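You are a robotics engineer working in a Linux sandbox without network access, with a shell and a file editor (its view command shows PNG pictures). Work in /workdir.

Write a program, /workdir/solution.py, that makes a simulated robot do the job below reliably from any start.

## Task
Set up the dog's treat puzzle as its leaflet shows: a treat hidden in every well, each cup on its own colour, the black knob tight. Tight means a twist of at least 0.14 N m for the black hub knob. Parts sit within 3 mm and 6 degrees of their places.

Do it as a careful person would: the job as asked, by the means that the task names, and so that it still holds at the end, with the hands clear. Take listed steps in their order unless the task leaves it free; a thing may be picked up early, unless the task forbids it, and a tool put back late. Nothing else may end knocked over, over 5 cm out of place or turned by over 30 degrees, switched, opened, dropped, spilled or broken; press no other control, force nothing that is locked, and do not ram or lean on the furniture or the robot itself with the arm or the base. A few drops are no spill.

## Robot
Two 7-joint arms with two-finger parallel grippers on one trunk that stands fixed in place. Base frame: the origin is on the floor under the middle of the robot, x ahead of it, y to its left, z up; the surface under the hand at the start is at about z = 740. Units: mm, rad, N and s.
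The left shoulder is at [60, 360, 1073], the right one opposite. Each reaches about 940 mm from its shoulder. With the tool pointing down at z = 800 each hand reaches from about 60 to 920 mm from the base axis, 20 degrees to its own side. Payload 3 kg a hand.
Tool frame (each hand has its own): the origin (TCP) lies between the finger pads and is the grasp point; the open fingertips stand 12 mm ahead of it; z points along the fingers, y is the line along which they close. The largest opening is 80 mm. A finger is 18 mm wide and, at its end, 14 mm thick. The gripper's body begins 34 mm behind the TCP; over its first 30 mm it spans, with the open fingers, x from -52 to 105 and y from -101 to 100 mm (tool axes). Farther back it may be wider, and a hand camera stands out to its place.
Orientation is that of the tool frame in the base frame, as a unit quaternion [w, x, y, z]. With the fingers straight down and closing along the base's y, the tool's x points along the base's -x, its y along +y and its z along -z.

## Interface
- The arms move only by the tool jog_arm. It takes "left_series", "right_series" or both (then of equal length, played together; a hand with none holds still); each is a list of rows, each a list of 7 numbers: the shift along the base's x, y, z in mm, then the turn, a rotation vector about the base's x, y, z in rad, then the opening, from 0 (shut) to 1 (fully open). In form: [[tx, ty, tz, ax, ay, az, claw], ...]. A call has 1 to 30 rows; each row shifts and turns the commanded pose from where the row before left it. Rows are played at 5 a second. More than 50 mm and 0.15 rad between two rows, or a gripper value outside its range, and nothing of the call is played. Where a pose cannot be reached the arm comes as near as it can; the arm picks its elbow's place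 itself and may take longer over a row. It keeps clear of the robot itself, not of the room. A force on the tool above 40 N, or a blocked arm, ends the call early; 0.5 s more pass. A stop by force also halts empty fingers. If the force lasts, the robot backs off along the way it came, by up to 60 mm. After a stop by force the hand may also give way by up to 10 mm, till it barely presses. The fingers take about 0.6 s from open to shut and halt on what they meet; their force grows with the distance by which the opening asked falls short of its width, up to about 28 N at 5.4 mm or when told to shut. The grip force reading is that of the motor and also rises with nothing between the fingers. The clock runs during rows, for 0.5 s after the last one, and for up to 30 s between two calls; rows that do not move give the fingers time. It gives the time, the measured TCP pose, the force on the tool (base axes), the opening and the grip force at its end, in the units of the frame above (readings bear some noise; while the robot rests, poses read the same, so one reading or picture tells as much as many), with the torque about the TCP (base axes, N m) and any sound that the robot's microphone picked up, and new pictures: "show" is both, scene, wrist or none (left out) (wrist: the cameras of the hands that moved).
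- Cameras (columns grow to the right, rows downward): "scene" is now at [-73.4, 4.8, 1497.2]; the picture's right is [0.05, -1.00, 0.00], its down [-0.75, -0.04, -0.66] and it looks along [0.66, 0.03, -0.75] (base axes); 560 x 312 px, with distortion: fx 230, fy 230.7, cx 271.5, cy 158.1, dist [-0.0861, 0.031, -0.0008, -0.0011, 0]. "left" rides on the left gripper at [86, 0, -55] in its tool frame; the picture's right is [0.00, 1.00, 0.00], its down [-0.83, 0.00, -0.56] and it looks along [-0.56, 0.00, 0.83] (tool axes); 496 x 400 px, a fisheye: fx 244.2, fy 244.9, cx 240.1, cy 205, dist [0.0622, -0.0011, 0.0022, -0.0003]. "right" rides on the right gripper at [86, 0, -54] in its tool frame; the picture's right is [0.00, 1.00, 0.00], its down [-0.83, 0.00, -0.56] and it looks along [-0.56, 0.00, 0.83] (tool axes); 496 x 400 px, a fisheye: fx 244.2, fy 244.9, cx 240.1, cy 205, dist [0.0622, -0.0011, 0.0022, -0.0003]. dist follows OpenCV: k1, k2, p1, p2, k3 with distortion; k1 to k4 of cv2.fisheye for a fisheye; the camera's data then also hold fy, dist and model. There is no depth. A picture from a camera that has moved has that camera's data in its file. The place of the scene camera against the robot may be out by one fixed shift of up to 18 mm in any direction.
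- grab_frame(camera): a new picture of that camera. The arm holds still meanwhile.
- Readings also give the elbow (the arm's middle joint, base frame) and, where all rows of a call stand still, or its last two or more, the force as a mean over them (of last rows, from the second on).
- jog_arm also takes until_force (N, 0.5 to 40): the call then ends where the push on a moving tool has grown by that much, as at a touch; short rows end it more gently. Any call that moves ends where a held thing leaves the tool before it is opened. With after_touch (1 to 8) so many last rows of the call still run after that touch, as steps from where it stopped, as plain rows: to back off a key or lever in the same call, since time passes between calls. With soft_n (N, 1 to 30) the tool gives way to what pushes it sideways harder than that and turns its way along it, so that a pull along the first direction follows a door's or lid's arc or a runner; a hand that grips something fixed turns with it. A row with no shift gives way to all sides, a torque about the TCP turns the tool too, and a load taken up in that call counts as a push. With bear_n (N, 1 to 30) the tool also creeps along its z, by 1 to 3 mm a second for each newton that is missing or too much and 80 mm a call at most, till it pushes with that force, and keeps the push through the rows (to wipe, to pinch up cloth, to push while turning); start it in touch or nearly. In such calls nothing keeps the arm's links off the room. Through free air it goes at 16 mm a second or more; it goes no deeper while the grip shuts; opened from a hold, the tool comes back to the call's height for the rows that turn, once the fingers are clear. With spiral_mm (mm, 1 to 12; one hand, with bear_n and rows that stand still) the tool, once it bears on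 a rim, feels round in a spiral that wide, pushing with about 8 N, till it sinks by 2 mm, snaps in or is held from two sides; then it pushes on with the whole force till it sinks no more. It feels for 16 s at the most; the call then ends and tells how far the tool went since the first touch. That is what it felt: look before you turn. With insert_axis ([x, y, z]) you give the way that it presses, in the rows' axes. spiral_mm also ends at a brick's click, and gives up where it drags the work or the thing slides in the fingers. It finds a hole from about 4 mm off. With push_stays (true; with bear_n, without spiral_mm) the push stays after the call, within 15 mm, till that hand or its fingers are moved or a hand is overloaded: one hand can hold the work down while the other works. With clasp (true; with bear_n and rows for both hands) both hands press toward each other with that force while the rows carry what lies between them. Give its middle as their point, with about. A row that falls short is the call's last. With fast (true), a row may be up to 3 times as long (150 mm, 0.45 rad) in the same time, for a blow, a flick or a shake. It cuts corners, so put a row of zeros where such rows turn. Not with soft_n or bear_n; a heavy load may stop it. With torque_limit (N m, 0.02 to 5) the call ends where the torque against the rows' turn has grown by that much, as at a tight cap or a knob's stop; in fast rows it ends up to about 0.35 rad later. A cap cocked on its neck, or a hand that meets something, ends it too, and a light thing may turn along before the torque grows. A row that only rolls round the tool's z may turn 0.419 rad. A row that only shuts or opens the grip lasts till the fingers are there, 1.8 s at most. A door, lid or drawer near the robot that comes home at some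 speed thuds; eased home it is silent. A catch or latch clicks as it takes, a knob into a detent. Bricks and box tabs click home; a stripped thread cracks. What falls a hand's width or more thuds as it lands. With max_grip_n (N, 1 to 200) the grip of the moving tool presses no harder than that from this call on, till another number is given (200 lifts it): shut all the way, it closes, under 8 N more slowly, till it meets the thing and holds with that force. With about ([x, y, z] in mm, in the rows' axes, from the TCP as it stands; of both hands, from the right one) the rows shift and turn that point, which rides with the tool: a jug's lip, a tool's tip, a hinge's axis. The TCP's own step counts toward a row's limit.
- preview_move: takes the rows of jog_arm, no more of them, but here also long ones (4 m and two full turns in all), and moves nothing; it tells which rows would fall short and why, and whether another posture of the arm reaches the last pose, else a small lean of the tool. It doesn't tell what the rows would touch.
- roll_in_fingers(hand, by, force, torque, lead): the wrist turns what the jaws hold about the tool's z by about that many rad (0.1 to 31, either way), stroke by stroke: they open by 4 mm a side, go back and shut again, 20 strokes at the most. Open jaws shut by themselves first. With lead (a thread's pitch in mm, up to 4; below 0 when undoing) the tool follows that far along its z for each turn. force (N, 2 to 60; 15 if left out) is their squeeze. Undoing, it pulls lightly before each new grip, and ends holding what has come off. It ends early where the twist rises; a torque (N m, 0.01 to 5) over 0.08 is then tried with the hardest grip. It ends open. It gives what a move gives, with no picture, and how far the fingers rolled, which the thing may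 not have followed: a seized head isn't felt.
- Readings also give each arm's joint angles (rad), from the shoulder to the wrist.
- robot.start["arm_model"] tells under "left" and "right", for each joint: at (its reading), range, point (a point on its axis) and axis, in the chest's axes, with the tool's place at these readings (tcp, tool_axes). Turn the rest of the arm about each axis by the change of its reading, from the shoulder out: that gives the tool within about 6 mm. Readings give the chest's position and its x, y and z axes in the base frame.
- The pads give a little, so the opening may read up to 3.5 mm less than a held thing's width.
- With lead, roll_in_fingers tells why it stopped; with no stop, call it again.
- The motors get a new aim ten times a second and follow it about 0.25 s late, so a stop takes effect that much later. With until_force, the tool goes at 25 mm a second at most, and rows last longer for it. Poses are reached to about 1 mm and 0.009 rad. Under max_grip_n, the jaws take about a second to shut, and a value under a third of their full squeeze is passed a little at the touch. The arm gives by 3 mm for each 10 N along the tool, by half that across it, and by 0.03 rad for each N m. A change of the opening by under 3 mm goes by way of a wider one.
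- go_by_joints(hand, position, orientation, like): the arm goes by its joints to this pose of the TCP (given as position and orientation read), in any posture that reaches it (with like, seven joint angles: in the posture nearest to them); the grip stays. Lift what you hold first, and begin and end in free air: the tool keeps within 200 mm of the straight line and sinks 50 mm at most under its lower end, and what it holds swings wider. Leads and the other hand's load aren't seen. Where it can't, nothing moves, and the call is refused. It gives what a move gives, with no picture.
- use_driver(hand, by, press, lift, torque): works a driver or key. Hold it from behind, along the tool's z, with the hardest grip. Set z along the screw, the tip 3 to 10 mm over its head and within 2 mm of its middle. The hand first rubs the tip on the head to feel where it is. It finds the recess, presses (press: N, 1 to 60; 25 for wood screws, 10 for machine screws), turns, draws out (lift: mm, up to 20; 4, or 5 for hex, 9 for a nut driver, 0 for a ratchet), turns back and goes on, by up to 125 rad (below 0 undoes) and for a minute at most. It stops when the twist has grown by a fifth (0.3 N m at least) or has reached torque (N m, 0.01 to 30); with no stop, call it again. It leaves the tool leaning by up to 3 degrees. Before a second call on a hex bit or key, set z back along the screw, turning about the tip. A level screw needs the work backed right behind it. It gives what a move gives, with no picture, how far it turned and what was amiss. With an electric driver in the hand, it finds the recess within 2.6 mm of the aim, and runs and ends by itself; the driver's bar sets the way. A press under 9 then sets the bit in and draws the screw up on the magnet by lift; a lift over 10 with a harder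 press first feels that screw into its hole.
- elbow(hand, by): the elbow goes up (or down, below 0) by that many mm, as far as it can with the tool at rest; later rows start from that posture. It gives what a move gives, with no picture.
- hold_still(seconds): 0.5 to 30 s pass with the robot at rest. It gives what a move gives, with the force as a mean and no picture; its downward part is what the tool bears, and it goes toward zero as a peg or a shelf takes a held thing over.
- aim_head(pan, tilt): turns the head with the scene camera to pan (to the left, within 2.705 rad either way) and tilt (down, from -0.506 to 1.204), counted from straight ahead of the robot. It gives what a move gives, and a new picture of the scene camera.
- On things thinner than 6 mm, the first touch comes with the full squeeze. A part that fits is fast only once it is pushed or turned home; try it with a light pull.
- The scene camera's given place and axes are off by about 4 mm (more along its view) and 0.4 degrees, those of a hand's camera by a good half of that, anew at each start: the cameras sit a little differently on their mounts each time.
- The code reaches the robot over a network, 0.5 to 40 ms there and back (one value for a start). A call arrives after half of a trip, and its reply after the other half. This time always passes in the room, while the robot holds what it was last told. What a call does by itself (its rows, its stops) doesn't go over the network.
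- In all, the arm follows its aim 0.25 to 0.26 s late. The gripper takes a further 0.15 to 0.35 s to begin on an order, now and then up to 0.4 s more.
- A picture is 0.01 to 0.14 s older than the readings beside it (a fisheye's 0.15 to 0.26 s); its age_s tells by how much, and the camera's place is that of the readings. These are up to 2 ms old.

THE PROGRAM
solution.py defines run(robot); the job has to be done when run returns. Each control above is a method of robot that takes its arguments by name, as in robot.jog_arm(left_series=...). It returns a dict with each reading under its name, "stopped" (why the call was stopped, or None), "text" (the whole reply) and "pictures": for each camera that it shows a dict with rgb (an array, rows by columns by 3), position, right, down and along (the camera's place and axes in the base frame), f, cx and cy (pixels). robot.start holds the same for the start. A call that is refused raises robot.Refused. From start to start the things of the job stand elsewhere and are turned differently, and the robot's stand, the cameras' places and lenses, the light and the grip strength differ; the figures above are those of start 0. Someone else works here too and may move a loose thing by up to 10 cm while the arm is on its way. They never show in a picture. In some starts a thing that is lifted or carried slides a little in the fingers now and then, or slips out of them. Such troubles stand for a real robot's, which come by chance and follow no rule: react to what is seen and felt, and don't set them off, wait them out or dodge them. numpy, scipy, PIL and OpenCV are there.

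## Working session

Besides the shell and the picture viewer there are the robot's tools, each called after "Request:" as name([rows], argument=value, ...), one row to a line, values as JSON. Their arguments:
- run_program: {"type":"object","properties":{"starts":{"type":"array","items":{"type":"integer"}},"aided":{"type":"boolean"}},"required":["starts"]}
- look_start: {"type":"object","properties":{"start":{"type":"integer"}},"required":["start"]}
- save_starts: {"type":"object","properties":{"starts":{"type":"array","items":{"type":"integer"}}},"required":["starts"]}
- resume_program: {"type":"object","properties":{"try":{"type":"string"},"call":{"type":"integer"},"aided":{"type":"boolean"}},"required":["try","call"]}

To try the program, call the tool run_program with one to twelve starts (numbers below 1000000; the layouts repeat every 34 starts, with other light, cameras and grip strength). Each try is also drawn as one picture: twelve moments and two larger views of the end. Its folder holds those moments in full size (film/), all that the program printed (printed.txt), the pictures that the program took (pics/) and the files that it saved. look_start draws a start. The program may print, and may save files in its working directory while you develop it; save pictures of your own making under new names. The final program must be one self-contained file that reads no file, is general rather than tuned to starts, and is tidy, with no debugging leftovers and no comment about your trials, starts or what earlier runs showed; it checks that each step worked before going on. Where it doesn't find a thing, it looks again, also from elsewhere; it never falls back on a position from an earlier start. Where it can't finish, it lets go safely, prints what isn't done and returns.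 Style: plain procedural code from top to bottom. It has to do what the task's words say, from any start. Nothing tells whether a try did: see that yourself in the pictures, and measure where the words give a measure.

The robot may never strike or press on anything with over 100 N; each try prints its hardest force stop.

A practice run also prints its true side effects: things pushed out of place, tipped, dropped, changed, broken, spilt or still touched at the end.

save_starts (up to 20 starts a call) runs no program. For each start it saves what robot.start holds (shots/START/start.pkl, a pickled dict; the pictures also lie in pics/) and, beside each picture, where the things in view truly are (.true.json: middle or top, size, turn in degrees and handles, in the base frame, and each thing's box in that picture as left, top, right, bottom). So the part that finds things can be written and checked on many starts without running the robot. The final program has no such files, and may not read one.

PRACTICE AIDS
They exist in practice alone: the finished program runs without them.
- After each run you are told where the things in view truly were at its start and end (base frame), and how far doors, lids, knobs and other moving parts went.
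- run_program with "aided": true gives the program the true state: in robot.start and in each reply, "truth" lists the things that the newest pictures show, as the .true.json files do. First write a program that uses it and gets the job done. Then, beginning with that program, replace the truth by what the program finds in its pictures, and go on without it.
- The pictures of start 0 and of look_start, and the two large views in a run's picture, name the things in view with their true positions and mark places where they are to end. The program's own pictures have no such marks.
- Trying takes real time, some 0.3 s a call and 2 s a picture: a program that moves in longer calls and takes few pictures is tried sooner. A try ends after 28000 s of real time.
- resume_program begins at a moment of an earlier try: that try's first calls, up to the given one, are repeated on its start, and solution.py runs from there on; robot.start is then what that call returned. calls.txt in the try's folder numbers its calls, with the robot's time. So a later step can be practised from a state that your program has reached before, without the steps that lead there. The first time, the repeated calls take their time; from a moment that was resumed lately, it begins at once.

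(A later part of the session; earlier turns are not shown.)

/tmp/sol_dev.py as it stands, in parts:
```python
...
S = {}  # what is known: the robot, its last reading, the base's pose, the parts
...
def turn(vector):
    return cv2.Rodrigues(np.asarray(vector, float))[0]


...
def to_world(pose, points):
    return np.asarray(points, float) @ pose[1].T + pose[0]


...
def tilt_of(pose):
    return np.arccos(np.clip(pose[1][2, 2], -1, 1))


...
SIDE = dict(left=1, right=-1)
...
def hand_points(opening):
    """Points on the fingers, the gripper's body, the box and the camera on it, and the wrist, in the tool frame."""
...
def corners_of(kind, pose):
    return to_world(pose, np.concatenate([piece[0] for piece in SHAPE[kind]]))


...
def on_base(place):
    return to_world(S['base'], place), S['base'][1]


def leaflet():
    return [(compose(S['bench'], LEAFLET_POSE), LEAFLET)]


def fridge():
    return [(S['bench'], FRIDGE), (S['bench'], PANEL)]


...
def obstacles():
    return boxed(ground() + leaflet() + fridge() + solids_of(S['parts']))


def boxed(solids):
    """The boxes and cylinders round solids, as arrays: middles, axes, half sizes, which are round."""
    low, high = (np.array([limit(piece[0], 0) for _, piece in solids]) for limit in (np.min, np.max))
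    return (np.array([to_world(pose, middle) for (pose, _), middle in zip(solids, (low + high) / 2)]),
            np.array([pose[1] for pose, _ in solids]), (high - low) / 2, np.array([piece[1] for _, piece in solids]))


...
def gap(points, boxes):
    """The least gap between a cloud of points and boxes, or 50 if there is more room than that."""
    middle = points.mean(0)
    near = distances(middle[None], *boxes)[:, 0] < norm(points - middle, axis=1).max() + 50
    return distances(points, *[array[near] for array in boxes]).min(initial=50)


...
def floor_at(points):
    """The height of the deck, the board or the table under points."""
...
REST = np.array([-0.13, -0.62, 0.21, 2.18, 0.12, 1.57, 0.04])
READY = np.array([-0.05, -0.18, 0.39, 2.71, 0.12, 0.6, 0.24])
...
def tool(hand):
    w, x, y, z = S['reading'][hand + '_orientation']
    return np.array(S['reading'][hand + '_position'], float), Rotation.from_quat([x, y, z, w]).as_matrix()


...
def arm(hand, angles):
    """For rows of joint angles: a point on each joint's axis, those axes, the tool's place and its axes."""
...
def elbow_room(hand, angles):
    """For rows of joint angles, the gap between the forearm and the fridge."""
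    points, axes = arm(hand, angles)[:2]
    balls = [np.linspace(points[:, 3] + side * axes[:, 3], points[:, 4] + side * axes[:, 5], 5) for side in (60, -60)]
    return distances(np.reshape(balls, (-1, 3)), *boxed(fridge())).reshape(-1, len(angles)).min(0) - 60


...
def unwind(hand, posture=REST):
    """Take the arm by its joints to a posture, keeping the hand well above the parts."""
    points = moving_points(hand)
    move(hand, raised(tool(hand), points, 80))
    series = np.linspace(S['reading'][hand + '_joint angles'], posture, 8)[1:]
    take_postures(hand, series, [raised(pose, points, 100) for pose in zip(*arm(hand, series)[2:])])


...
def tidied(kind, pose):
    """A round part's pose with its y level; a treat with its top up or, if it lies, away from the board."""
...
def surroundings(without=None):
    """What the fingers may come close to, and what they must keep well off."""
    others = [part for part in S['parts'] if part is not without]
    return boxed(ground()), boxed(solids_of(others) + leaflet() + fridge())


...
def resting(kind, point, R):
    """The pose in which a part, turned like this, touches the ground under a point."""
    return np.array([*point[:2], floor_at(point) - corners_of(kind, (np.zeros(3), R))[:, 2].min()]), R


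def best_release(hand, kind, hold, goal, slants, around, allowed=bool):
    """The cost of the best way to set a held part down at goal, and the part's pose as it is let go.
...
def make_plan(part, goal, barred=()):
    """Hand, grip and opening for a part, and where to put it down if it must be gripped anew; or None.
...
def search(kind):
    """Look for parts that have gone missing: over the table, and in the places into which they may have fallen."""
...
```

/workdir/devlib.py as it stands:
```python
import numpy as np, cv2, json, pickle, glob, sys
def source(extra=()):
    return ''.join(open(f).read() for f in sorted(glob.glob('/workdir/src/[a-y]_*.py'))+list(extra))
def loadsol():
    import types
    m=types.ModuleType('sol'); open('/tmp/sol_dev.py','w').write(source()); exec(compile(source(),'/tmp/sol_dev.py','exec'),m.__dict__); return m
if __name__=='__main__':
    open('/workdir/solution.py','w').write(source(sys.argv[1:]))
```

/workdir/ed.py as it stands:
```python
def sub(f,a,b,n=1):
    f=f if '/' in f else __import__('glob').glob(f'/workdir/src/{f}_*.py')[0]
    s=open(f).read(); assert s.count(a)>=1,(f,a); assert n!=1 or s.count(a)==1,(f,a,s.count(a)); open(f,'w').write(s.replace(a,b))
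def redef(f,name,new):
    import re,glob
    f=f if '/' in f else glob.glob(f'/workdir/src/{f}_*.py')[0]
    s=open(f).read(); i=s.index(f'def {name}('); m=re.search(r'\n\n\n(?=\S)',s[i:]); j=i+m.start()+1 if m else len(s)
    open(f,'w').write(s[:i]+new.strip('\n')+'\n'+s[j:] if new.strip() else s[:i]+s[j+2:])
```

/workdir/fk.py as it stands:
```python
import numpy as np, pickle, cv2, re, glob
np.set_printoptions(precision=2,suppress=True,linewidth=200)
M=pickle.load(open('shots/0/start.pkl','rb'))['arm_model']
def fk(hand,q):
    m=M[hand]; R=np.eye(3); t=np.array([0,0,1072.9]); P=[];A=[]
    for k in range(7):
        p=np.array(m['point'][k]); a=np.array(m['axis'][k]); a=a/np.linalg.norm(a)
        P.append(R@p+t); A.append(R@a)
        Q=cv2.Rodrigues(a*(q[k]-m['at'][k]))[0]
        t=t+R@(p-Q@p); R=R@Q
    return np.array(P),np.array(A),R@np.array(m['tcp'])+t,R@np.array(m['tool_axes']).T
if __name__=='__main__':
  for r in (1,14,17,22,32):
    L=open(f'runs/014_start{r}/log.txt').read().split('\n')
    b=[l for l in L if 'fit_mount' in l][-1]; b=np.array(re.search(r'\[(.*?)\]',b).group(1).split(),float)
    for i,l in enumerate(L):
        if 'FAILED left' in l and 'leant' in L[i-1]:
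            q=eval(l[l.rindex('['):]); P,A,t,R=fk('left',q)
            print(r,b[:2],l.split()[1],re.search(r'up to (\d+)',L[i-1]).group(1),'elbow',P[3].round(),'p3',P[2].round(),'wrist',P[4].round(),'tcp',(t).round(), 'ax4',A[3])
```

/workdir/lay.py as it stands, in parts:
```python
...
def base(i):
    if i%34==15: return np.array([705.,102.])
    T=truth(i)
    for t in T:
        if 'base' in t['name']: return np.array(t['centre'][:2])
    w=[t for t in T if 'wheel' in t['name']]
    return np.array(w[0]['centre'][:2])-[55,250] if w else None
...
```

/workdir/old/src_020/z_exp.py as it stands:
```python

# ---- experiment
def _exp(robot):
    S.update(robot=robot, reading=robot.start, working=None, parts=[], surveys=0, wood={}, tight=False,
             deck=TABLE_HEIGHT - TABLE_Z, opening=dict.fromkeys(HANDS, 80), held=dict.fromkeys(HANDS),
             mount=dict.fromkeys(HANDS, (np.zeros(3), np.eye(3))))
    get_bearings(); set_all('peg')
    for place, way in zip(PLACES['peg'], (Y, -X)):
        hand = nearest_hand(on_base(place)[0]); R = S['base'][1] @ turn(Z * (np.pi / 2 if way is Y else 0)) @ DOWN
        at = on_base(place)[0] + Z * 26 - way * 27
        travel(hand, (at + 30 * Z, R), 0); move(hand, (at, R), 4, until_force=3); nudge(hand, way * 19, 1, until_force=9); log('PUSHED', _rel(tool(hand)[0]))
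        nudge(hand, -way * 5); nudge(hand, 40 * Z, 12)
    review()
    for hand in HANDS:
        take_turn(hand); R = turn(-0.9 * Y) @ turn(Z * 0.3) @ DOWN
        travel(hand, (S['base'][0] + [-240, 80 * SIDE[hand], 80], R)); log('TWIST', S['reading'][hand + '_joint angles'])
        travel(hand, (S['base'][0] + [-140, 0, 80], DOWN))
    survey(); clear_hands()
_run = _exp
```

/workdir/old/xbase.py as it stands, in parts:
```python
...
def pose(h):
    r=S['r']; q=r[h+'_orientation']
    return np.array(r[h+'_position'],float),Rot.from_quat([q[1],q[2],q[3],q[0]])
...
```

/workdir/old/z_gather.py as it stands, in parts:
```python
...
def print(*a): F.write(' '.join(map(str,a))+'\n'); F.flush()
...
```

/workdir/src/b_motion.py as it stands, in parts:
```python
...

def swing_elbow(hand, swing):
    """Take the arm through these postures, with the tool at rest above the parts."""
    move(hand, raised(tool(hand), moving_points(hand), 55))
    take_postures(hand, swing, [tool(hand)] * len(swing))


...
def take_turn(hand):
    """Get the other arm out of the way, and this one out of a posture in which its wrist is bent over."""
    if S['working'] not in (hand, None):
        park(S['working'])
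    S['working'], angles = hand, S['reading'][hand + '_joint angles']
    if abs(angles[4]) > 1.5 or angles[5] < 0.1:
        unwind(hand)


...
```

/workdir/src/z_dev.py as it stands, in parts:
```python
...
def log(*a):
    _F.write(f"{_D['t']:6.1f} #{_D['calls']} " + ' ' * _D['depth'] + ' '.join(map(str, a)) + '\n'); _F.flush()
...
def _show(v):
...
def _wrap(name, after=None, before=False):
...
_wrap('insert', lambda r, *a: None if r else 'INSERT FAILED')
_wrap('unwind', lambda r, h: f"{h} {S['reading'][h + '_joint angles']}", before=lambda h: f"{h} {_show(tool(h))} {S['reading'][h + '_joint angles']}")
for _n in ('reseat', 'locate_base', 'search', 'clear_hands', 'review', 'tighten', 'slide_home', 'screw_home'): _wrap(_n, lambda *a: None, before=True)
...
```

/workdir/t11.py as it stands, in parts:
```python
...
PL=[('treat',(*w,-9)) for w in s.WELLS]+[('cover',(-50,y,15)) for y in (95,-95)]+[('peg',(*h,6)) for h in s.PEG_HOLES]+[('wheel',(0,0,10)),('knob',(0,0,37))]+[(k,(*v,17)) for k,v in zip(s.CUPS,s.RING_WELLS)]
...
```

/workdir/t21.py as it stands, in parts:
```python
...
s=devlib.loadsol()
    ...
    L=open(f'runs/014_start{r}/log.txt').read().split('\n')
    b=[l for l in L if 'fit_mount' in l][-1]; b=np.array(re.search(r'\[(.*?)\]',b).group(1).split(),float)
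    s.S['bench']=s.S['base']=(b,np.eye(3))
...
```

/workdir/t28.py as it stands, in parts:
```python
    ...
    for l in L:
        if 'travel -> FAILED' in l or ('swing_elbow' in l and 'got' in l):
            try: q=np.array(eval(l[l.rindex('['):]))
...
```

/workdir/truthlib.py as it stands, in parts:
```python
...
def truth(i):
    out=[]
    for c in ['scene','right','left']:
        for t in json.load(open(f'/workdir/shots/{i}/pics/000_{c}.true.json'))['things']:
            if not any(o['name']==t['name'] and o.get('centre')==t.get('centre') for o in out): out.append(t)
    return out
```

Request:
run_program(starts=[170,172], aided=true)

```text
start 170: the program ran to its end; ended at 156 s after 95 calls; force stops 0; side effects: puzzle slider2 is still touched; picture: runs/021_start170/film.png
truly, at the start (base frame, mm): liver treat middle [369.0, 18.0, 748.0], turned 26.0 degrees; liver treat middle [504.0, -88.0, 757.0], turned -47.0 degrees; liver treat middle [446.0, 48.0, 751.0], turned -89.0 degrees; liver treat middle [404.0, 114.0, 748.0], turned -31.0 degrees; liver treat middle [477.0, 184.0, 757.0], turned -15.0 degrees; liver treat middle [475.0, 318.0, 757.0], turned -25.0 degrees; liver treat middle [478.0, 94.0, 757.0], turned 144.0 degrees; red hiding cup middle [808.0, -280.0, 762.0], turned 22.0 degrees; yellow hiding cup middle [720.0, -178.0, 766.0], turned -90.0 degrees; green hiding cup middle [880.0, -207.0, 757.0], turned -149.0 degrees; orange sliding cover middle [384.0, 255.0, 755.0], turned 160.0 degrees; white locking peg middle [498.0, -183.0, 771.0], turned -158.0 degrees; orange sliding cover middle [585.0, 397.0, 764.0], turned -90.0 degrees; white locking peg middle [484.0, -139.0, 771.0], turned 2.0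 degrees; purple spinner wheel middle [710.0, 352.0, 759.0], turned -90.0 degrees; black hub knob middle [416.0, -25.0, 749.0], turned 2.0 degrees
truly, at the end (base frame, mm): liver treat middle [369.0, 18.0, 748.0], turned 26.0 degrees; liver treat middle [504.0, -88.0, 757.0], turned -47.0 degrees; liver treat middle [446.0, 48.0, 751.0], turned -89.0 degrees; liver treat middle [404.0, 114.0, 748.0], turned -31.0 degrees; liver treat middle [477.0, 184.0, 757.0], turned -15.0 degrees; liver treat middle [475.0, 318.0, 757.0], turned -25.0 degrees; liver treat middle [478.0, 94.0, 757.0], turned 144.0 degrees; red hiding cup middle [808.0, -280.0, 762.0], turned 22.0 degrees; yellow hiding cup middle [720.0, -178.0, 766.0], turned -90.0 degrees; green hiding cup middle [880.0, -207.0, 757.0], turned -149.0 degrees; orange sliding cover middle [384.0, 255.0, 755.0], turned 160.0 degrees; white locking peg middle [498.0, -183.0, 771.0], turned -158.0 degrees; orange sliding cover middle [442.0, 233.0, 910.0], turned -90.0 degrees; white locking peg middle [484.0, -139.0, 771.0], turned 2.0 degrees; purple spinner wheel middle [710.0, 352.0, 759.0], turned -90.0 degrees; black hub knob middle [416.0, -25.0, 749.0], turned 2.0 degrees
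^^^^^^^^^
  File "solution.py", line 1950, in _exp
    _invert(kind); set_all(kind)
    ~~~~~~~^^^^^^
  File "solution.py", line 1938, in _invert
    hand = turn_over(hand)
  File "solution.py", line 1880, in g
    try: r = f(*a, **k)
             ~^^^^^^^^^
  File "solution.py", line 1503, in turn_over
    unwind(hand, FACING[hand])
    ~~~~~~^^^^^^^^^^^^^^^^^^^^
  File "solution.py", line 1878, in g
    if before: log(name, *([before(*a)] if callable(before) else [_show(x) for x in a]))
                            ~~~~~~^^^^
TypeError: <lambda>() takes 1 positional argument but 2 were given

start 172: the program ran to its end; ended at 157 s after 91 calls; force stops 0; side effects: puzzle slider1 is still touched; picture: runs/021_start172/film.png
truly, at the start (base frame, mm): liver treat middle [562.0, -86.0, 757.0], turned 64.0 degrees; liver treat middle [542.0, 286.0, 757.0], turned -27.0 degrees; liver treat middle [575.0, -179.0, 757.0], turned -1.0 degrees; liver treat middle [572.0, -290.0, 757.0], turned -45.0 degrees; liver treat middle [433.0, 122.0, 748.0], turned 166.0 degrees; liver treat middle [559.0, 53.0, 757.0], turned 92.0 degrees; liver treat middle [449.0, 45.0, 748.0], turned 138.0 degrees; red hiding cup middle [539.0, -17.0, 766.0], turned 45.0 degrees; yellow hiding cup middle [770.0, -228.0, 766.0], turned -90.0 degrees; green hiding cup middle [770.0, -303.0, 766.0], turned -90.0 degrees; orange sliding cover middle [535.0, 228.0, 764.0], turned -179.0 degrees; white locking peg middle [828.0, -363.0, 762.0], turned -15.0 degrees; orange sliding cover middle [535.0, 368.0, 764.0], turned 27.0 degrees; white locking peg middle [496.0, -150.0, 762.0], turned -39.0 degrees; purple spinner wheel middle [760.0, 302.0, 759.0], turned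 -90.0 degrees; black hub knob middle [845.0, -207.0, 756.0], turned 174.0 degrees
truly, at the end (base frame, mm): liver treat middle [562.0, -86.0, 757.0], turned 64.0 degrees; liver treat middle [542.0, 286.0, 757.0], turned -27.0 degrees; liver treat middle [575.0, -179.0, 757.0], turned -1.0 degrees; liver treat middle [572.0, -290.0, 757.0], turned -45.0 degrees; liver treat middle [433.0, 122.0, 748.0], turned 166.0 degrees; liver treat middle [559.0, 53.0, 757.0], turned 92.0 degrees; liver treat middle [449.0, 45.0, 748.0], turned 138.0 degrees; red hiding cup middle [539.0, -17.0, 766.0], turned 45.0 degrees; yellow hiding cup middle [770.0, -228.0, 766.0], turned -90.0 degrees; green hiding cup middle [770.0, -303.0, 766.0], turned -90.0 degrees; orange sliding cover middle [440.0, 232.0, 911.0], turned -90.0 degrees; white locking peg middle [828.0, -363.0, 762.0], turned -15.0 degrees; orange sliding cover middle [535.0, 368.0, 764.0], turned 27.0 degrees; white locking peg middle [496.0, -150.0, 762.0], turned -39.0 degrees; purple spinner wheel middle [760.0, 302.0, 759.0], turned -90.0 degrees; black hub knob middle [845.0, -207.0, 756.0], turned 174.0 degrees
^^^^^^^^^
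  File "solution.py", line 1950, in _exp
    _invert(kind); set_all(kind)
    ~~~~~~~^^^^^^
  File "solution.py", line 1938, in _invert
    hand = turn_over(hand)
  File "solution.py", line 1880, in g
    try: r = f(*a, **k)
             ~^^^^^^^^^
  File "solution.py", line 1503, in turn_over
    unwind(hand, FACING[hand])
    ~~~~~~^^^^^^^^^^^^^^^^^^^^
  File "solution.py", line 1878, in g
    if before: log(name, *([before(*a)] if callable(before) else [_show(x) for x in a]))
                            ~~~~~~^^^^
TypeError: <lambda>() takes 1 positional argument but 2 were given
```

```bash
cd /workdir && python3 - <<'EOF'
from ed import *
sub('/workdir/src/z_dev.py',"""_wrap('unwind', lambda r, h: f"{h} {S['reading'][h + '_joint angles']}", before=lambda h: f""","""_wrap('unwind', lambda r, h, *a: f"{h} {_show(tool(h))} {S['reading'][h + '_joint angles']}", before=lambda h, *a: f""")
EOF
python3 devlib.py src/z_dev.py src/z_exp.py
```

```text
(no output)
```

Request:
run_program(starts=[170,172], aided=true)

```text
start 170: the program ran to its end; ended at 1463 s after 924 calls; force stops 0; side effects: none; picture: runs/022_start170/film.png
truly, at the start (base frame, mm): liver treat middle [369.0, 18.0, 748.0], turned 26.0 degrees; liver treat middle [504.0, -88.0, 757.0], turned -47.0 degrees; liver treat middle [446.0, 48.0, 751.0], turned -89.0 degrees; liver treat middle [404.0, 114.0, 748.0], turned -31.0 degrees; liver treat middle [477.0, 184.0, 757.0], turned -15.0 degrees; liver treat middle [475.0, 318.0, 757.0], turned -25.0 degrees; liver treat middle [478.0, 94.0, 757.0], turned 144.0 degrees; red hiding cup middle [808.0, -280.0, 762.0], turned 22.0 degrees; yellow hiding cup middle [720.0, -178.0, 766.0], turned -90.0 degrees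; green hiding cup middle [880.0, -207.0, 757.0], turned -149.0 degrees; orange sliding cover middle [384.0, 255.0, 755.0], turned 160.0 degrees; white locking peg middle [498.0, -183.0, 771.0], turned -158.0 degrees; orange sliding cover middle [585.0, 397.0, 764.0], turned -90.0 degrees; white locking peg middle [484.0, -139.0, 771.0], turned 2.0 degrees; purple spinner wheel middle [710.0, 352.0, 759.0], turned -90.0 degrees; black hub knob middle [416.0, -25.0, 749.0], turned 2.0 degrees
truly, at the end (base frame, mm): liver treat middle [369.0, 18.0, 748.0], turned 26.0 degrees; liver treat middle [504.0, -88.0, 757.0], turned -47.0 degrees; liver treat middle [446.0, 48.0, 751.0], turned -89.0 degrees; liver treat middle [404.0, 114.0, 748.0], turned -31.0 degrees; liver treat middle [477.0, 184.0, 757.0], turned -15.0 degrees; liver treat middle [475.0, 318.0, 757.0], turned -25.0 degrees; liver treat middle [478.0, 94.0, 757.0], turned 144.0 degrees; red hiding cup middle [585.0, 135.0, 793.0], turned 100.0 degrees; yellow hiding cup middle [720.0, -178.0, 766.0], turned -90.0 degrees; green hiding cup middle [730.0, 102.0, 793.0], turned -91.0 degrees; orange sliding cover middle [705.0, 197.0, 791.0], turned -90.0 degrees; white locking peg middle [667.0, 196.0, 782.0], turned -67.0 degrees; orange sliding cover middle [705.0, 7.0, 791.0], turned 90.0 degrees; white locking peg middle [667.0, 7.0, 782.0], turned -70.0 degrees; purple spinner wheel middle [710.0, 352.0, 759.0], turned -90.0 degrees; black hub knob middle [655.0, 102.0, 806.0], turned -3.0 degrees

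start 172: the program ran to its end; ended at 1235 s after 811 calls; force stops 0; side effects: puzzle nut is still touched; picture: runs/022_start172/film.png
truly, at the start (base frame, mm): liver treat middle [562.0, -86.0, 757.0], turned 64.0 degrees; liver treat middle [542.0, 286.0, 757.0], turned -27.0 degrees; liver treat middle [575.0, -179.0, 757.0], turned -1.0 degrees; liver treat middle [572.0, -290.0, 757.0], turned -45.0 degrees; liver treat middle [433.0, 122.0, 748.0], turned 166.0 degrees; liver treat middle [559.0, 53.0, 757.0], turned 92.0 degrees; liver treat middle [449.0, 45.0, 748.0], turned 138.0 degrees; red hiding cup middle [539.0, -17.0, 766.0], turned 45.0 degrees; yellow hiding cup middle [770.0, -228.0, 766.0], turned -90.0 degrees; green hiding cup middle [770.0, -303.0, 766.0], turned -90.0 degrees; orange sliding cover middle [535.0, 228.0, 764.0], turned -179.0 degrees; white locking peg middle [828.0, -363.0, 762.0], turned -15.0 degrees; orange sliding cover middle [535.0, 368.0, 764.0], turned 27.0 degrees; white locking peg middle [496.0, -150.0, 762.0], turned -39.0 degrees; purple spinner wheel middle [760.0, 302.0, 759.0], turned -90.0 degrees; black hub knob middle [845.0, -207.0, 756.0], turned 174.0 degrees
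truly, at the end (base frame, mm): liver treat middle [562.0, -86.0, 757.0], turned 64.0 degrees; liver treat middle [542.0, 286.0, 757.0], turned -27.0 degrees; liver treat middle [575.0, -179.0, 757.0], turned -1.0 degrees; liver treat middle [572.0, -290.0, 757.0], turned -45.0 degrees; liver treat middle [433.0, 122.0, 748.0], turned 166.0 degrees; liver treat middle [559.0, 53.0, 757.0], turned 92.0 degrees; liver treat middle [449.0, 45.0, 748.0], turned 138.0 degrees; red hiding cup middle [539.0, -17.0, 766.0], turned 45.0 degrees; yellow hiding cup middle [770.0, -228.0, 766.0], turned -90.0 degrees; green hiding cup middle [770.0, -303.0, 766.0], turned -90.0 degrees; orange sliding cover middle [756.0, -43.0, 791.0], turned -90.0 degrees; white locking peg middle [717.0, -43.0, 782.0], turned -36.0 degrees; orange sliding cover middle [756.0, 146.0, 791.0], turned 90.0 degrees; white locking peg middle [717.0, 146.0, 782.0], turned 51.0 degrees; purple spinner wheel middle [760.0, 302.0, 759.0], turned -90.0 degrees; black hub knob middle [625.0, 79.0, 851.0], turned -1.0 degrees
Traceback (most recent call last):
  File "solution.py", line 1921, in run
    try: _run(_Robot(robot))
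         ~~~~^^^^^^^^^^^^^^^
  File "solution.py", line 1950, in _exp
    _invert(kind); set_all(kind)
                   ~~~~~~~^^^^^^
  File "solution.py", line 1768, in set_all
    search(kind)
    ~~~~~~^^^^^^
  File "solution.py", line 1880, in g
    try: r = f(*a, **k)
             ~^^^^^^^^^
  File "solution.py", line 1760, in search
    raise Stuck(f'no {NAME[kind]} is to be found')
<run_path>.Stuck: no knob is to be found
```

```bash
cd /workdir && for r in 170 172; do echo == $r; grep -E "turn_over|take_over|inspect|make_plan|pick ->|put_down|TOUCH|REFUSED|FAILED|short|unwind ->|check_hold|lost" runs/022_start$r/log.txt | grep -v "put_down ->" | sed -E 's/ T \[[^]]*\]//; s/ +/ /g; s/jog_arm //' | cut -c1-170 > /tmp/l$r; done; head -48 /tmp/l170; echo; grep -E "turn_over ->|take_over ->|inspect" /tmp/l170 | tail -n +6
```

```text
== 170
== 172
 104.7 #79 > {'until_force': 2} [-35.1 45.3 12.9] F [-0.2, -0.3, 0.3] w 0.0 | STOP TOUCH 
 141.1 #86 inspect -> left cover([-70. 295.1 -12. ] l0 y-0.1) s2.01 err[-0.3 -0.4 -0. ] t0 y-90.0
 141.1 #86 make_plan -> left ([-70. 295.1 -1. ] l0 y-0.1) o36 None
 154.2 #95 pick -> True w17.6 [cover ([-0.1 0. 11.1] l0 y-0.0)]
 154.2 #95 turn_over left
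 166.4 #104 unwind -> right ([-213.1 -203. 206.6] l90 y134.0) [-0.077, 0.11, 0.225, 2.609, 1.696, 1.489, -1.953]
 175.1 #112 unwind -> left ([-214.1 -102.5 204.2] l90 y134.1) [0.049, 0.192, 0.372, 2.508, 1.916, 1.339, -0.377]
 175.1 #112 take_over right left
 186.5 #118 take_over -> 49.3 33.6 [cover ([ 0. 0. 18.] l0 y-90.0)]
 194.5 #126 unwind -> left ([-238.4 197. 476.1] l0 y-0.1) [-0.112, -0.621, 0.195, 2.183, 0.115, 1.567, 0.047]
 203.1 #134 unwind -> right ([-213.9 -334.5 144.8] l0 y-0.3) [-0.042, -0.18, 0.382, 2.71, 0.112, 0.599, 0.25]
 203.1 #134 turn_over -> right
 203.1 #137 put_down right ([-279.4 -240.7 -21.3] l0 y150.0) ([-279.4 -240.7 -21.3] l0 y0.0)
 206.7 #139 check_hold -> ([ 0.8 0.5 19.4] l1 y-89.8) pitch-0.6 err[-0.3 -0.2 -0.4] t179 y60.0 [88] [84] [84] [84]
 214.8 #144 > {'until_force': 2} [-278.5 -240.3 -2.3] F [-0.7, -0.2, 0.6] w 49.3 | STOP TOUCH 
 229.2 #153 inspect -> left cover([-271. 153.4 -21. ] l0 y70.8) s1.89 err[-0.2 -0.2 -0. ] t0 y160.0
 229.2 #153 make_plan -> left ([-271. 153.4 -10. ] l0 y-109.2) o36 None
 242.5 #161 pick -> True w17.5 [cover ([ 0.1 0. 10.9] l0 y180.0)]
 251.1 #169 unwind -> left ([-237.7 197.2 475.5] l0 y-0.3) [-0.115, -0.616, 0.199, 2.18, 0.115, 1.571, 0.042]
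 255.8 #172 check_hold -> ([-0.2 -0.5 10.7] l0 y179.8) pitch-0.3 err[220.3 -59. 83.3] t0 y160.0 [95] [94] [94] [94]
 261.9 #176 > {'until_force': 4} [-49.9 96.3 32.4] F [-0.9, -0.1, -0.6] w 17.4 | STOP TOUCH 
 267.7 #181 > {'until_force': 4} [-50. 95.5 25. ] F [0.7, -0.7, 1.2] w 17.4 | STOP TOUCH 
 283.2 #187 > {'until_force': 2} [27.1 95.2 28.1] F [0.1, 0.9, -0.9] w 0.1 | STOP TOUCH 
 300.3 #201 inspect -> left cover([-278.9 -241.1 -21.2] l1 y-30.4) s2.04 err[-0.1 -0.6 -0.2] t180 y60.0
 300.3 #201 make_plan -> left ([-278.9 -241.3 -3.2] l1 y-30.4) o60 None
 315.9 #210 pick -> True w41.2 [cover ([ 0.2 0. 18.4] l0 y-0.0)]
 315.9 #210 turn_over left
 329.0 #219 unwind -> right ([-213. -202.2 207. ] l90 y134.2) [-0.03, 0.11, 0.18, 2.609, 1.703, 1.496, -1.95]
 337.2 #227 unwind -> left ([-214.4 -101.7 204.2] l90 y134.9) [0.059, 0.185, 0.361, 2.513, 1.923, 1.337, -0.38]
 337.2 #227 take_over right left
 348.4 #233 take_over -> 23.6 57.1 [cover ([ 0. 0. 11.] l0 y-90.0)]
 356.5 #241 unwind -> left ([-237.8 196.3 475.9] l0 y-0.3) [-0.117, -0.618, 0.201, 2.18, 0.117, 1.567, 0.042]
 365.1 #249 unwind -> right ([-213.9 -334.8 144.3] l0 y-0.1) [-0.087, -0.18, 0.428, 2.707, 0.133, 0.604, 0.229]
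 365.1 #249 turn_over -> right
 365.1 #252 put_down right ([-279.4 -240.7 -21. ] l0 y150.0) ([-279.4 -240.7 -21. ] l0 y0.0)
 369.1 #254 check_hold -> ([ 0.5 0.4 11.7] l0 y-89.9) pitch-0.1 err[-0.4 0.6 -1. ] t4 y-120.0 [82] [80] [80] [80]
 377.4 #259 > {'until_force': 2} [-279. -239.7 -8.2] F [0.1, 0.0, 1.1] w 23.5 | STOP TOUCH 
 384.2 #267 inspect -> right cover([-279.3 -240.9 -21. ] l0 y150.1) s2.07 err[-0.5 -0.4 -0. ] t0 y-120.0
 384.2 #267 make_plan -> right ([-279.3 -240.9 -10. ] l0 y150.1) o36 None
 396.8 #274 pick -> True w17.3 [cover ([ 0.2 -0. 11.4] l0 y-0.0)]
 403.0 #277 check_hold -> ([ 0.3 0.3 11.3] l0 y0.0) pitch0.4 err[0.5 0. 0.1] t0 y90.0 [90] [89] [88] [88]
 412.6 #284 > {'until_force': 4} [-49.1 -94.8 26. ] F [0.1, 0.2, 0.5] w 17.3 | STOP TOUCH 
 429.6 #293 > {'until_force': 2} [ 27.5 -93.9 29.1] F [-0.5, 0.6, -0.2] w 0.0 | STOP TOUCH 
 453.2 #308 inspect -> left peg([-170.9 -241.2 -5. ] l0 y0.0) s1.63 err[-0.1 -0.7 -0. ] t0 y2.0
 453.2 #308 make_plan -> left ([-170.9 -241.2 12.5] l0 y-90.0) o41 None
 466.7 #315 pick -> True w22.1 [peg ([ 0.5 0. 17.9] l0 y-90.0)]
 466.7 #315 turn_over left
 479.6 #324 unwind -> right ([-213.5 -202.5 207. ] l90 y134.2) [0.028, 0.106, 0.12, 2.613, 1.705, 1.501, -1.948]

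 348.4 #233 take_over -> 23.6 57.1 [cover ([ 0. 0. 11.] l0 y-90.0)]
 365.1 #249 turn_over -> right
 384.2 #267 inspect -> right cover([-279.3 -240.9 -21. ] l0 y150.1) s2.07 err[-0.5 -0.4 -0. ] t0 y-120.0
 453.2 #308 inspect -> left peg([-170.9 -241.2 -5. ] l0 y0.0) s1.63 err[-0.1 -0.7 -0. ] t0 y2.0
 498.5 #338 take_over -> 20.8 37.9 [peg ([-0. 0. 6.] l0 y0.0)]
 515.1 #354 turn_over -> right
 545.7 #372 inspect -> left peg([-156.7 -285.1 -5. ] l0 y0.0) s1.58 err[ 0.1 -0.6 -0. ] t0 y-158.0
 594.8 #412 inspect -> left peg([-239. -240.6 -14. ] l0 y167.7) s1.86 err[-0.3 -0.1 0. ] t180 y-92.0
 638.6 #442 take_over -> 21.9 36.6 [peg ([-0. 0. 17.5] l0 y-180.0)]
 655.3 #458 turn_over -> right
 680.4 #471 inspect -> right peg([-159.6 -280.8 -5. ] l0 y0.0) s1.85 err[-0.8 0.7 -0. ] t0 y-25.0
 718.5 #509 inspect -> right knob([-239.5 -126.2 -27.5] l0 y0.0) s1.97 err[-0.8 0.3 -0.5] t0 y2.0
 726.4 #518 inspect -> right GONE knob([-239.5 -126.2 -27.5] l0 y0.0) s1.97 err[65.2 14.3 -0.5] t0 y-6.0
 732.7 #524 inspect -> right knob([-304.8 -139.7 -27.5] l0 y0.0) s1.94 err[-0. 0.7 -0.5] t0 y-6.0
 945.1 #562 inspect -> right green([ 225.1 -308.4 -19. ] l0 y0.0) s2.11 err[-0.1 0. 0. ] t0 y-149.0
 991.0 #592 take_over -> 42.2 57.2 [green ([ 0. -0. 15.] l0 y-135.0)]
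1007.7 #608 turn_over -> left
1116.1 #680 inspect -> left green([-90.5 239.1 -10.1] l1 y-61.0) s1.97 err[ 0.3 -0.5 -0.1] t180 y61.0
1160.7 #712 take_over -> 40.6 58.3 [green ([ 0. 0. 11.] l0 y-105.0)]
1177.4 #728 turn_over -> right
1205.4 #743 inspect -> left green([-158.3 -320.5 -10. ] l0 y0.0) s2.08 err[ 0.4 -0. -0. ] t0 y-137.0
1255.1 #774 inspect -> right red([ 152.9 -380.5 -13.4] l13 y2.4) s1.86 err[-0.3 0.9 0.6] t14 y22.0
1303.0 #808 take_over -> 43.2 57.2 [red ([-0. -0. 15.] l0 y-105.0)]
1319.6 #824 turn_over -> left
1337.4 #838 inspect -> left red([-280. 118.3 -19.3] l1 y-144.0) s1.90 err[-0.2 -0.2 -0.3] t180 y-169.0
1382.0 #871 take_over -> 40.8 58.7 [red ([ 0. -0. 11.] l0 y-165.0)]
1398.8 #887 turn_over -> right
1418.1 #900 inspect -> right red([-238.6 -240.3 -19. ] l0 y0.0) s2.05 err[ 0.1 0.2 -0. ] t0 y85.0
```

```bash
cd /workdir && grep -E "turn_over ->|take_over ->|inspect|no plan|REFUSED|FAILED" /tmp/l172; grep -n -A14 "inspect -> .* knob" /tmp/l172 | head -40
```

```text
 140.2 #83 inspect -> left cover([-170.1 176. -12. ] l0 y91.1) s2.12 err[ 0.3 -0.1 -0. ] t0 y-179.0
 191.3 #119 take_over -> 48.9 33.5 [cover ([ 0. 0. 18.] l0 y90.0)]
 208.5 #135 turn_over -> right
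 235.6 #151 inspect -> left cover([-170.2 316.3 -12.1] l0 y117.7) s2.03 err[ 0.2 0.2 -0.1] t0 y27.0
 294.6 #187 inspect -> left cover([-279.8 -123.9 -21.3] l0 y0.0) s2.09 err[ 0.5 0. -0.3] t180 y90.0
 354.2 #223 take_over -> 23.8 57.0 [cover ([ 0. 0. 11.] l0 y90.0)]
 371.3 #239 turn_over -> right
 391.0 #255 inspect -> right cover([-280.7 -282.4 -21. ] l0 y-30.1) s2.02 err[-0.3 -0.5 0. ] t0 y60.0
 462.6 #295 inspect -> left peg([-209. -202.3 -14. ] l0 y0.0) s1.47 err[ 0.4 -0.4 0. ] t0 y-39.0
 509.0 #326 take_over -> 21.1 37.9 [peg ([0. 0. 6.] l0 y0.0)]
 526.0 #342 turn_over -> right
 555.7 #358 inspect -> left peg([-240. -159.6 -14. ] l0 y-136.9) s1.86 err[0.4 0.3 0. ] t180 y-65.0
 607.3 #395 take_over -> 21.9 37.2 [peg ([-0. -0. 17.5] l0 y-135.0)]
 624.3 #411 turn_over -> right
 658.5 #427 inspect -> left peg([-239.5 -158.4 -14. ] l0 y0.0) s1.73 err[ 0.8 0.5 -0. ] t0 y-42.0
 720.9 #474 inspect -> right peg([ 122.9 -415.4 -13.9] l0 y0.0) s2.00 err[ 0.2 -0.5 0.1] t0 y-15.0
 767.8 #512 inspect -> right knob([ 140.2 -259.9 -20. ] l36 y-1.7) s2.04 err[ 0.6 -1.1 -0. ] t35 y174.0
79: 767.8 #512 inspect -> right knob([ 140.2 -259.9 -20. ] l36 y-1.7) s2.04 err[ 0.6 -1.1 -0. ] t35 y174.0
80- 767.8 #512 make_plan -> right ([ 137.6 -259.9 -13.2] l2 y-1.7) o48 [([ -89.7 -280.1 -18.5] l0 y0.0) [-15 -7.5 0 7.5 15]]
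81- 789.2 #523 pick -> True w28.9 [knob ([-2.3 0. 6.7] l38 y-0.0)]
```

```bash
cd /workdir && grep -h -E "unwind (left|right)" runs/022_*/log.txt runs/020_*/log.txt | grep -v " l90 " | sed -E 's/ +/ /g' | awk '{ $1=""; print }' | grep -E "\[(-?[0-9.]+, ){4}(-?[12]\.[0-9]+, -?[0-9.]+|-?[0-9.]+, (-[0-9.]+|0\.0[0-9]*)), " | cut -c1-150
```

```text
 #161 unwind left ([-270.9 153.5 8.6] l0 y-109.6) [0.03, 0.199, 0.18, 2.866, -0.377, 0.08, -1.33]
 #600 unwind left ([-229.3 -109.7 190.1] l79 y144.8) [0.093, 0.274, 0.365, 2.599, 2.192, 1.513, -0.604]
 #816 unwind left ([-221.7 -107.7 199.2] l85 y140.7) [0.051, 0.215, 0.393, 2.559, 2.068, 1.398, -0.501]
 #879 unwind right ([-215. -197.3 203.7] l91 y135.2) [-0.017, 0.11, 0.185, 2.611, 1.714, 1.477, -1.934]
 #98 unwind left ([-211.8 44.4 6.6] l32 y16.1) [0.974, 0.668, -0.216, 2.299, 0.97, -0.337, 0.113]
 #146 unwind right ([-229.6 -72.7 4. ] l15 y44.8) [0.415, 0.576, 0.162, 2.246, -0.276, 0.077, 0.03]
 #535 unwind right ([ -16.8 -179. 77.3] l40 y-65.9) [0.527, 0.733, -0.082, 1.71, 1.656, 0.01, -0.017]
 #408 unwind right ([-219.9 64.6 -0.9] l30 y-1.5) [1.623, 0.744, -0.723, 2.271, -0.407, 0.023, 1.539]
 #532 unwind right ([-48.1 -55.6 92.2] l40 y88.4) [0.583, 0.682, -0.236, 1.943, -0.508, -0.194, -0.557]
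 #564 unwind right ([ -6.2 -167.3 93. ] l40 y-46.8) [0.134, 0.675, 0.126, 1.976, -0.115, -0.201, 1.141]
 #170 unwind left ([-212.8 71.2 6.8] l35 y-11.4) [1.285, 0.667, -0.532, 2.573, 0.428, -0.419, 0.286]
 #270 unwind left ([-218.8 -96.1 1.2] l45 y-177.0) [0.703, 0.435, 0.063, 2.416, -2.032, 0.632, -0.393]
 #287 unwind left ([-241.8 -35.3 25.5] l30 y-75.1) [0.67, 0.274, -0.031, 2.552, 1.883, 0.342, -2.499]
 #362 unwind right ([-239.5 41. 27.6] l31 y90.0) [0.309, 0.827, 0.599, 2.032, -0.515, 0.028, -0.394]
 #763 unwind right ([-73. -38.2 71.3] l30 y60.5) [0.586, 0.667, 0.201, 1.911, 0.501, 0.082, -0.829]
 #743 unwind right ([-213.9 -238. 16.7] l17 y57.5) [0.735, 0.408, -0.562, 2.621, -0.812, -0.176, 0.061]
 #245 unwind right ([-213.2 -147.1 3.7] l15 y-15.0) [0.731, 0.438, -0.326, 2.477, -0.757, 0.059, 1.463]
 #623 unwind left ([ -75.8 -113.9 76.8] l40 y-124.7) [0.798, 0.771, -0.229, 1.798, -0.721, -0.161, -0.731]
 #324 unwind left ([-215.1 -96.9 -0.7] l29 y1.1) [1.562, 0.745, -0.648, 2.18, -0.403, 0.098, 1.522]
 #410 unwind left ([-214.8 206.8 15.6] l12 y-140.9) [0.607, 0.305, -0.361, 2.697, -0.874, -0.063, -1.309]
 #598 unwind right ([ -3.9 -179.6 77. ] l40 y-57.3) [0.297, 0.733, 0.269, 1.916, 0.429, -0.209, 0.981]
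 #346 unwind left ([-212.4 40.4 -1.1] l30 y0.8) [0.89, 0.579, -0.197, 2.562, 0.572, -0.445, 0.187]
```

View /workdir/runs/022_start170/film.png

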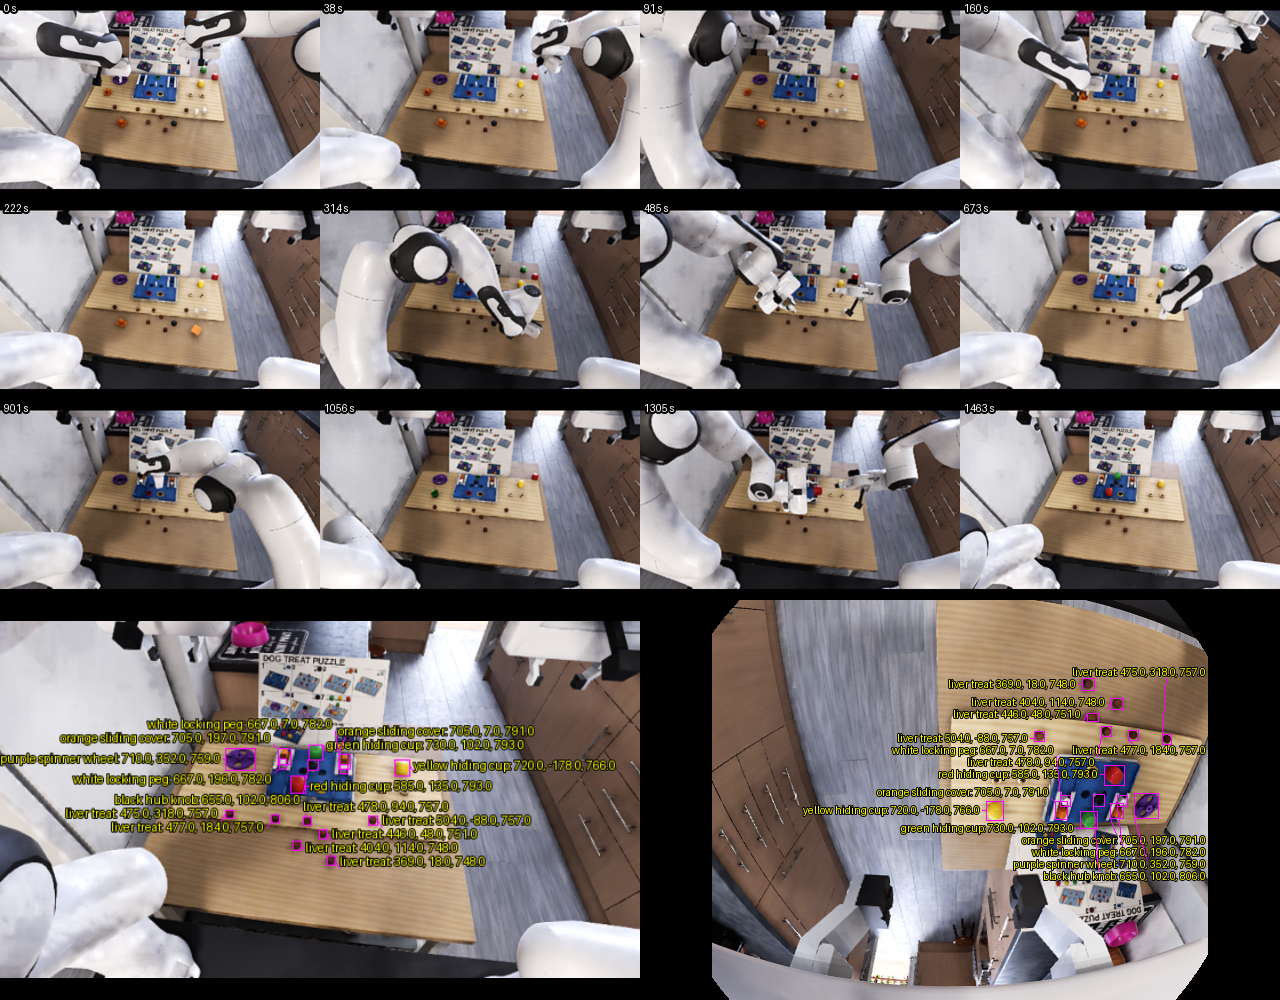

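```bash
cd /workdir && export OMP_NUM_THREADS=1 && cat > t34.py <<'EOF'
from t21 import *
import glob
out=[]
for f in glob.glob('runs/01[4-9]*/log.txt')+glob.glob('runs/020*/log.txt'):
    L=open(f).read().split('\n')
    b=[l for l in L if 'fit_mount' in l]
    if not b: continue
    b=np.array(re.search(r'\[(.*?)\]',b[-1]).group(1).split(),float); s.S['bench']=s.S['base']=(b,np.eye(3)); seen=set()
    for l in L:
        if 'travel -> FAILED' in l or ('swing_elbow' in l and 'got' in l) or re.search('unwind (left|right)',l):
            try: q=np.array(eval(l[l.rindex('['):]))
            except Exception: continue
            h='left' if 'left' in l else 'right'
            if len(q)!=7 or not (abs(q[4])>1.5 or q[5]<0.1) or tuple(q.round(0)) in seen: continue
            seen.add(tuple(q.round(0))); row=[]
            for goal in (s.REST,s.READY):
                Q=np.linspace(q,goal,22); _,_,P,R=s.arm(h,Q); H=[s.to_world(p,s.hand_points(60)) for p in zip(P,R)]
                z=np.array([x[:,2].min()-b[2] for x in H]); H=[x+s.Z*max(0,100-zz) for x,zz in zip(H,z)]
                g=np.array([s.gap(x,s.boxed(s.leaflet()+s.fridge())) for x in H]); e=s.elbow_room(h,Q)
                row+=[z.min()-z[0],g[0],g.min(),e[0],e.min(),(P[:,1]*s.SIDE[h]).min()]
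            out.append(row)
            if row[8]<30 or row[10]<10 or row[6]<-30: print(f[5:17],h[0],q,np.round(row))
print(len(out))
EOF
python3 t34.py
```

```text
019_start104 l [ 2.22  1.23 -1.15  2.48  2.54  0.23 -0.68] [ -99.   50.   50.  404.  120.    9. -125.   50.   50.  404.  141.  134.]
014_start14/ l [-0.69  0.55  0.7   2.19 -2.27  0.14 -0.12] [  0.  50.  50. -17. -17. 267.   0.  50.  50. -17. -17. 233.]
014_start14/ l [-0.62  0.55  0.56  2.29 -1.31 -0.06 -0.74] [  0.  50.  50. -16. -16. 262.   0.  50.  50. -16. -16. 233.]
014_start14/ l [-0.56  0.55  0.5   2.24 -1.71 -0.08 -0.34] [  0.  50.  50.  -7.  -7. 255.   0.  50.  50.  -7.  -7. 233.]
018_start45/ l [ 1.72  0.8  -1.24  2.24 -2.18 -0.39  0.12] [-11.  50.  50. 284.  50.  96. -59.  50.  50. 284.  88. 105.]
018_start45/ l [ 1.62  0.69 -1.06  2.16 -2.65 -0.33  0.59] [ -9.  50.  50. 299.  57.  64. -48.  50.  50. 299.  91.  73.]
014_start22/ r [-1.56  0.65  1.71  2.82 -1.52  0.45 -0.64] [-55.  50.  50. 702. 629. 183. -89.  50.  50. 702. 592. 183.]
019_start120 l [ 2.48  1.32 -1.1   2.63  2.35  0.27 -0.27] [-131.   50.   50.  364.  112.   -3. -154.   50.   50.  364.  124.  131.]
61
```

```bash
cd /workdir && export OMP_NUM_THREADS=1 && cat > t35.py <<'EOF'
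# coverage of the planner for parts that have fallen at random spots
from t11 import *
import sys
KINDS=sys.argv[1].split(',')
def rest_pose(k,pt,tilt,az,spin=0):
    R=s.turn(s.Z*az)@s.turn(s.Y*np.radians(tilt))@s.turn(s.Z*spin)
    return s.tidied(k,s.resting(k,pt,R))
LYING=dict(peg=[88,180],knob=[90,180],green=[96,180],red=[96,180],cover=[118,180],wheel=[180],treat=[90])
def one(a):
    k,i=a; rng=np.random.default_rng(i); b=np.r_[base(i%34),776]; S['bench']=S['base']=(b,np.eye(3)); S['parts']=[]; S['working']='left'
    n=[j for j,p in enumerate(PL) if p[0]==k][0]
    for kk,at in PL[:n]:
        at=np.array(at,float)+{'cover':[100,0,0],'knob':[0,0,-7]}.get(kk,0); S['parts'].append(dict(kind=kk,pose=s.on_base(at),place=tuple(at)))
    goal=s.on_base(PL[n][1]); tilt=rng.choice(LYING[k])
    while True:
        pt=b+[rng.uniform(-330,130),rng.uniform(-330,330),0]; pose=rest_pose(k,pt,tilt,rng.uniform(0,6.28),rng.integers(2)*np.pi/2*(k=='cover'))
        C=s.corners_of(k,pose)
        if np.ptp(s.floor_at(C))==0 and s.gap(C,s.obstacles())>-0.5: break
    part=dict(kind=k,pose=pose,place=None); S['parts'].append(part); msg=f'{k} t{tilt} {(pose[0]-b)} '; t0=time.time()
    for step in range(4):
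        plan=s.make_plan(part,goal)
        if not plan: return k,tilt,False,msg+'NO PLAN'
        if not plan['relay']: return k,tilt,True,msg+('hand-over' if plan['hold'][1][2,2]>.7 else 'direct')+f' {time.time()-t0:.0f}s'
        cost,rel=s.best_release(plan['hand'],k,plan['hold'],*plan['relay'],s.surroundings(part)); msg+=f'relay(t{np.degrees(s.tilt_of(rel)):.0f}) '
        part['pose']=plan['relay'][0] if s.tilt_of(rel)<1 else s.tidied(k,rel)
    return k,tilt,False,msg+'LOOP'
if __name__=='__main__':
    import collections; C=collections.defaultdict(list)
    with mp.Pool(2) as pool:
        for k,t,ok,msg in pool.imap(one,[(k,i) for k in KINDS for i in range(int(sys.argv[2]))]):
            C[k,int(t)].append(ok)
            if not ok or len(sys.argv)>3: print(msg,flush=True)
    for k,v in C.items(): print(k,sum(v),len(v))
EOF
time timeout 560 python3 t35.py peg,knob,green,cover 24
```

```text
peg t88 [ -35. -245.  -16.] NO PLAN
knob t180 [  96. -149.  -19.] NO PLAN
cover t118 [ 107. -235.  -13.] NO PLAN
cover t180 [  96. -149.  -12.] NO PLAN
('peg', 180) 17 17
('peg', 88) 6 7
('knob', 180) 16 17
('knob', 90) 7 7
('green', 180) 17 17
('green', 96) 7 7
('cover', 180) 16 17
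('cover', 118) 6 7
real	4m31.430s
user	8m38.265s
sys	0m0.230s
```

```bash
cd /workdir && export OMP_NUM_THREADS=1 && python3 - <<'EOF'
from ed import *
sub('b',"""    if abs(angles[4]) > 1.5 or angles[5] < 0.1:
        unwind(hand)""","""    if abs(angles[4]) > 1.5 or angles[5] < 0.1:
        unwind(hand, READY if S['held'][hand] else REST)""")
from t11 import *
b=np.r_[base(33),776]; print(b)
for t in truth(33): 
    if 'centre' in t: print(t['name'],np.array(t['centre'])-b,t['tilt'],t['yaw'])
print(one(33))
EOF
ls shots/33/pics; ls runs | grep -E "start(33|67|101)$"
```

```text
[705. -48. 776.]
liver treat [-246.   54.  -28.] 0 -66.0
liver treat [-151.  -50.  -19.] 0 60.0
liver treat [-147.  215.  -19.] 0 -68.0
liver treat [-290.  -12.  -28.] 0 114.0
liver treat [-161. -346.  -19.] 0 -145.0
liver treat [-295. -157.  -28.] 0 29.0
liver treat [-177. -203.  -19.] 0 -61.0
red hiding cup [  65. -205.  -10.] 0 -90.0
yellow hiding cup [  65. -280.  -10.] 0 -90.0
green hiding cup [  65. -355.  -10.] 0 -90.0
orange sliding cover [-219.  176.  -16.] 10 -47.0
white locking peg [ 248. -259.  -14.] 0 78.0
orange sliding cover [-211.  258.  -15.] 13 -17.0
white locking peg [ 133. -366.   -5.] 0 -65.0
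purple spinner wheel [ 55. 250. -17.] 0 -90.0
black hub knob [-244.  -69.  -27.] 0 101.0
(33, array([705., -48., 776.]), 22, ['peg NO PLAN [ 248. -259.  -14.] t0'])
000_left.json
000_left.png
000_left.true.json
000_right.json
000_right.png
000_right.true.json
000_scene.json
000_scene.png
000_scene.true.json
010_start101
018_start67
```

Request:
look_start(start=33)

```text
time: 0.0
left_position: [505.1, 160.3, 1041.0]
left_orientation: [0.0, 0.0, 1.0, 0.0]
left_ft_force: [-0.6, 0.0, 0.1]
left_wrist_torque: [0.02, 0.01, 0.01]
left_grip_width: 79.8
left_finger_force: 0.0
left_joint angles: [0.325, -0.143, 0.096, 2.316, 0.016, 0.969, 0.408]
left_elbow: [92.5, 340.0, 1398.4]
right_position: [486.1, -316.3, 1029.1]
right_orientation: [0.0, 0.0, 1.0, 0.0]
right_ft_force: [0.0, -0.3, 0.2]
right_wrist_torque: [-0.01, -0.02, -0.03]
right_grip_width: 80.0
right_finger_force: 0.0
right_joint angles: [0.019, -0.307, 0.082, 2.517, 0.031, 0.932, 0.079]
right_elbow: [43.6, -357.3, 1400.1]
chest position: [0.1, -0.1, 1073.1]
chest axes: [[1.0, -0.0002, 0.0], [0.0002, 1.0, 0.0], [0.0, 0.0, 1.0]]
head pan, tilt: [0.024, 0.885]
pictures: runs/023_start33/pics/000_scene.png, runs/023_start33/pics/000_right.png, runs/023_start33/pics/000_left.png
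```

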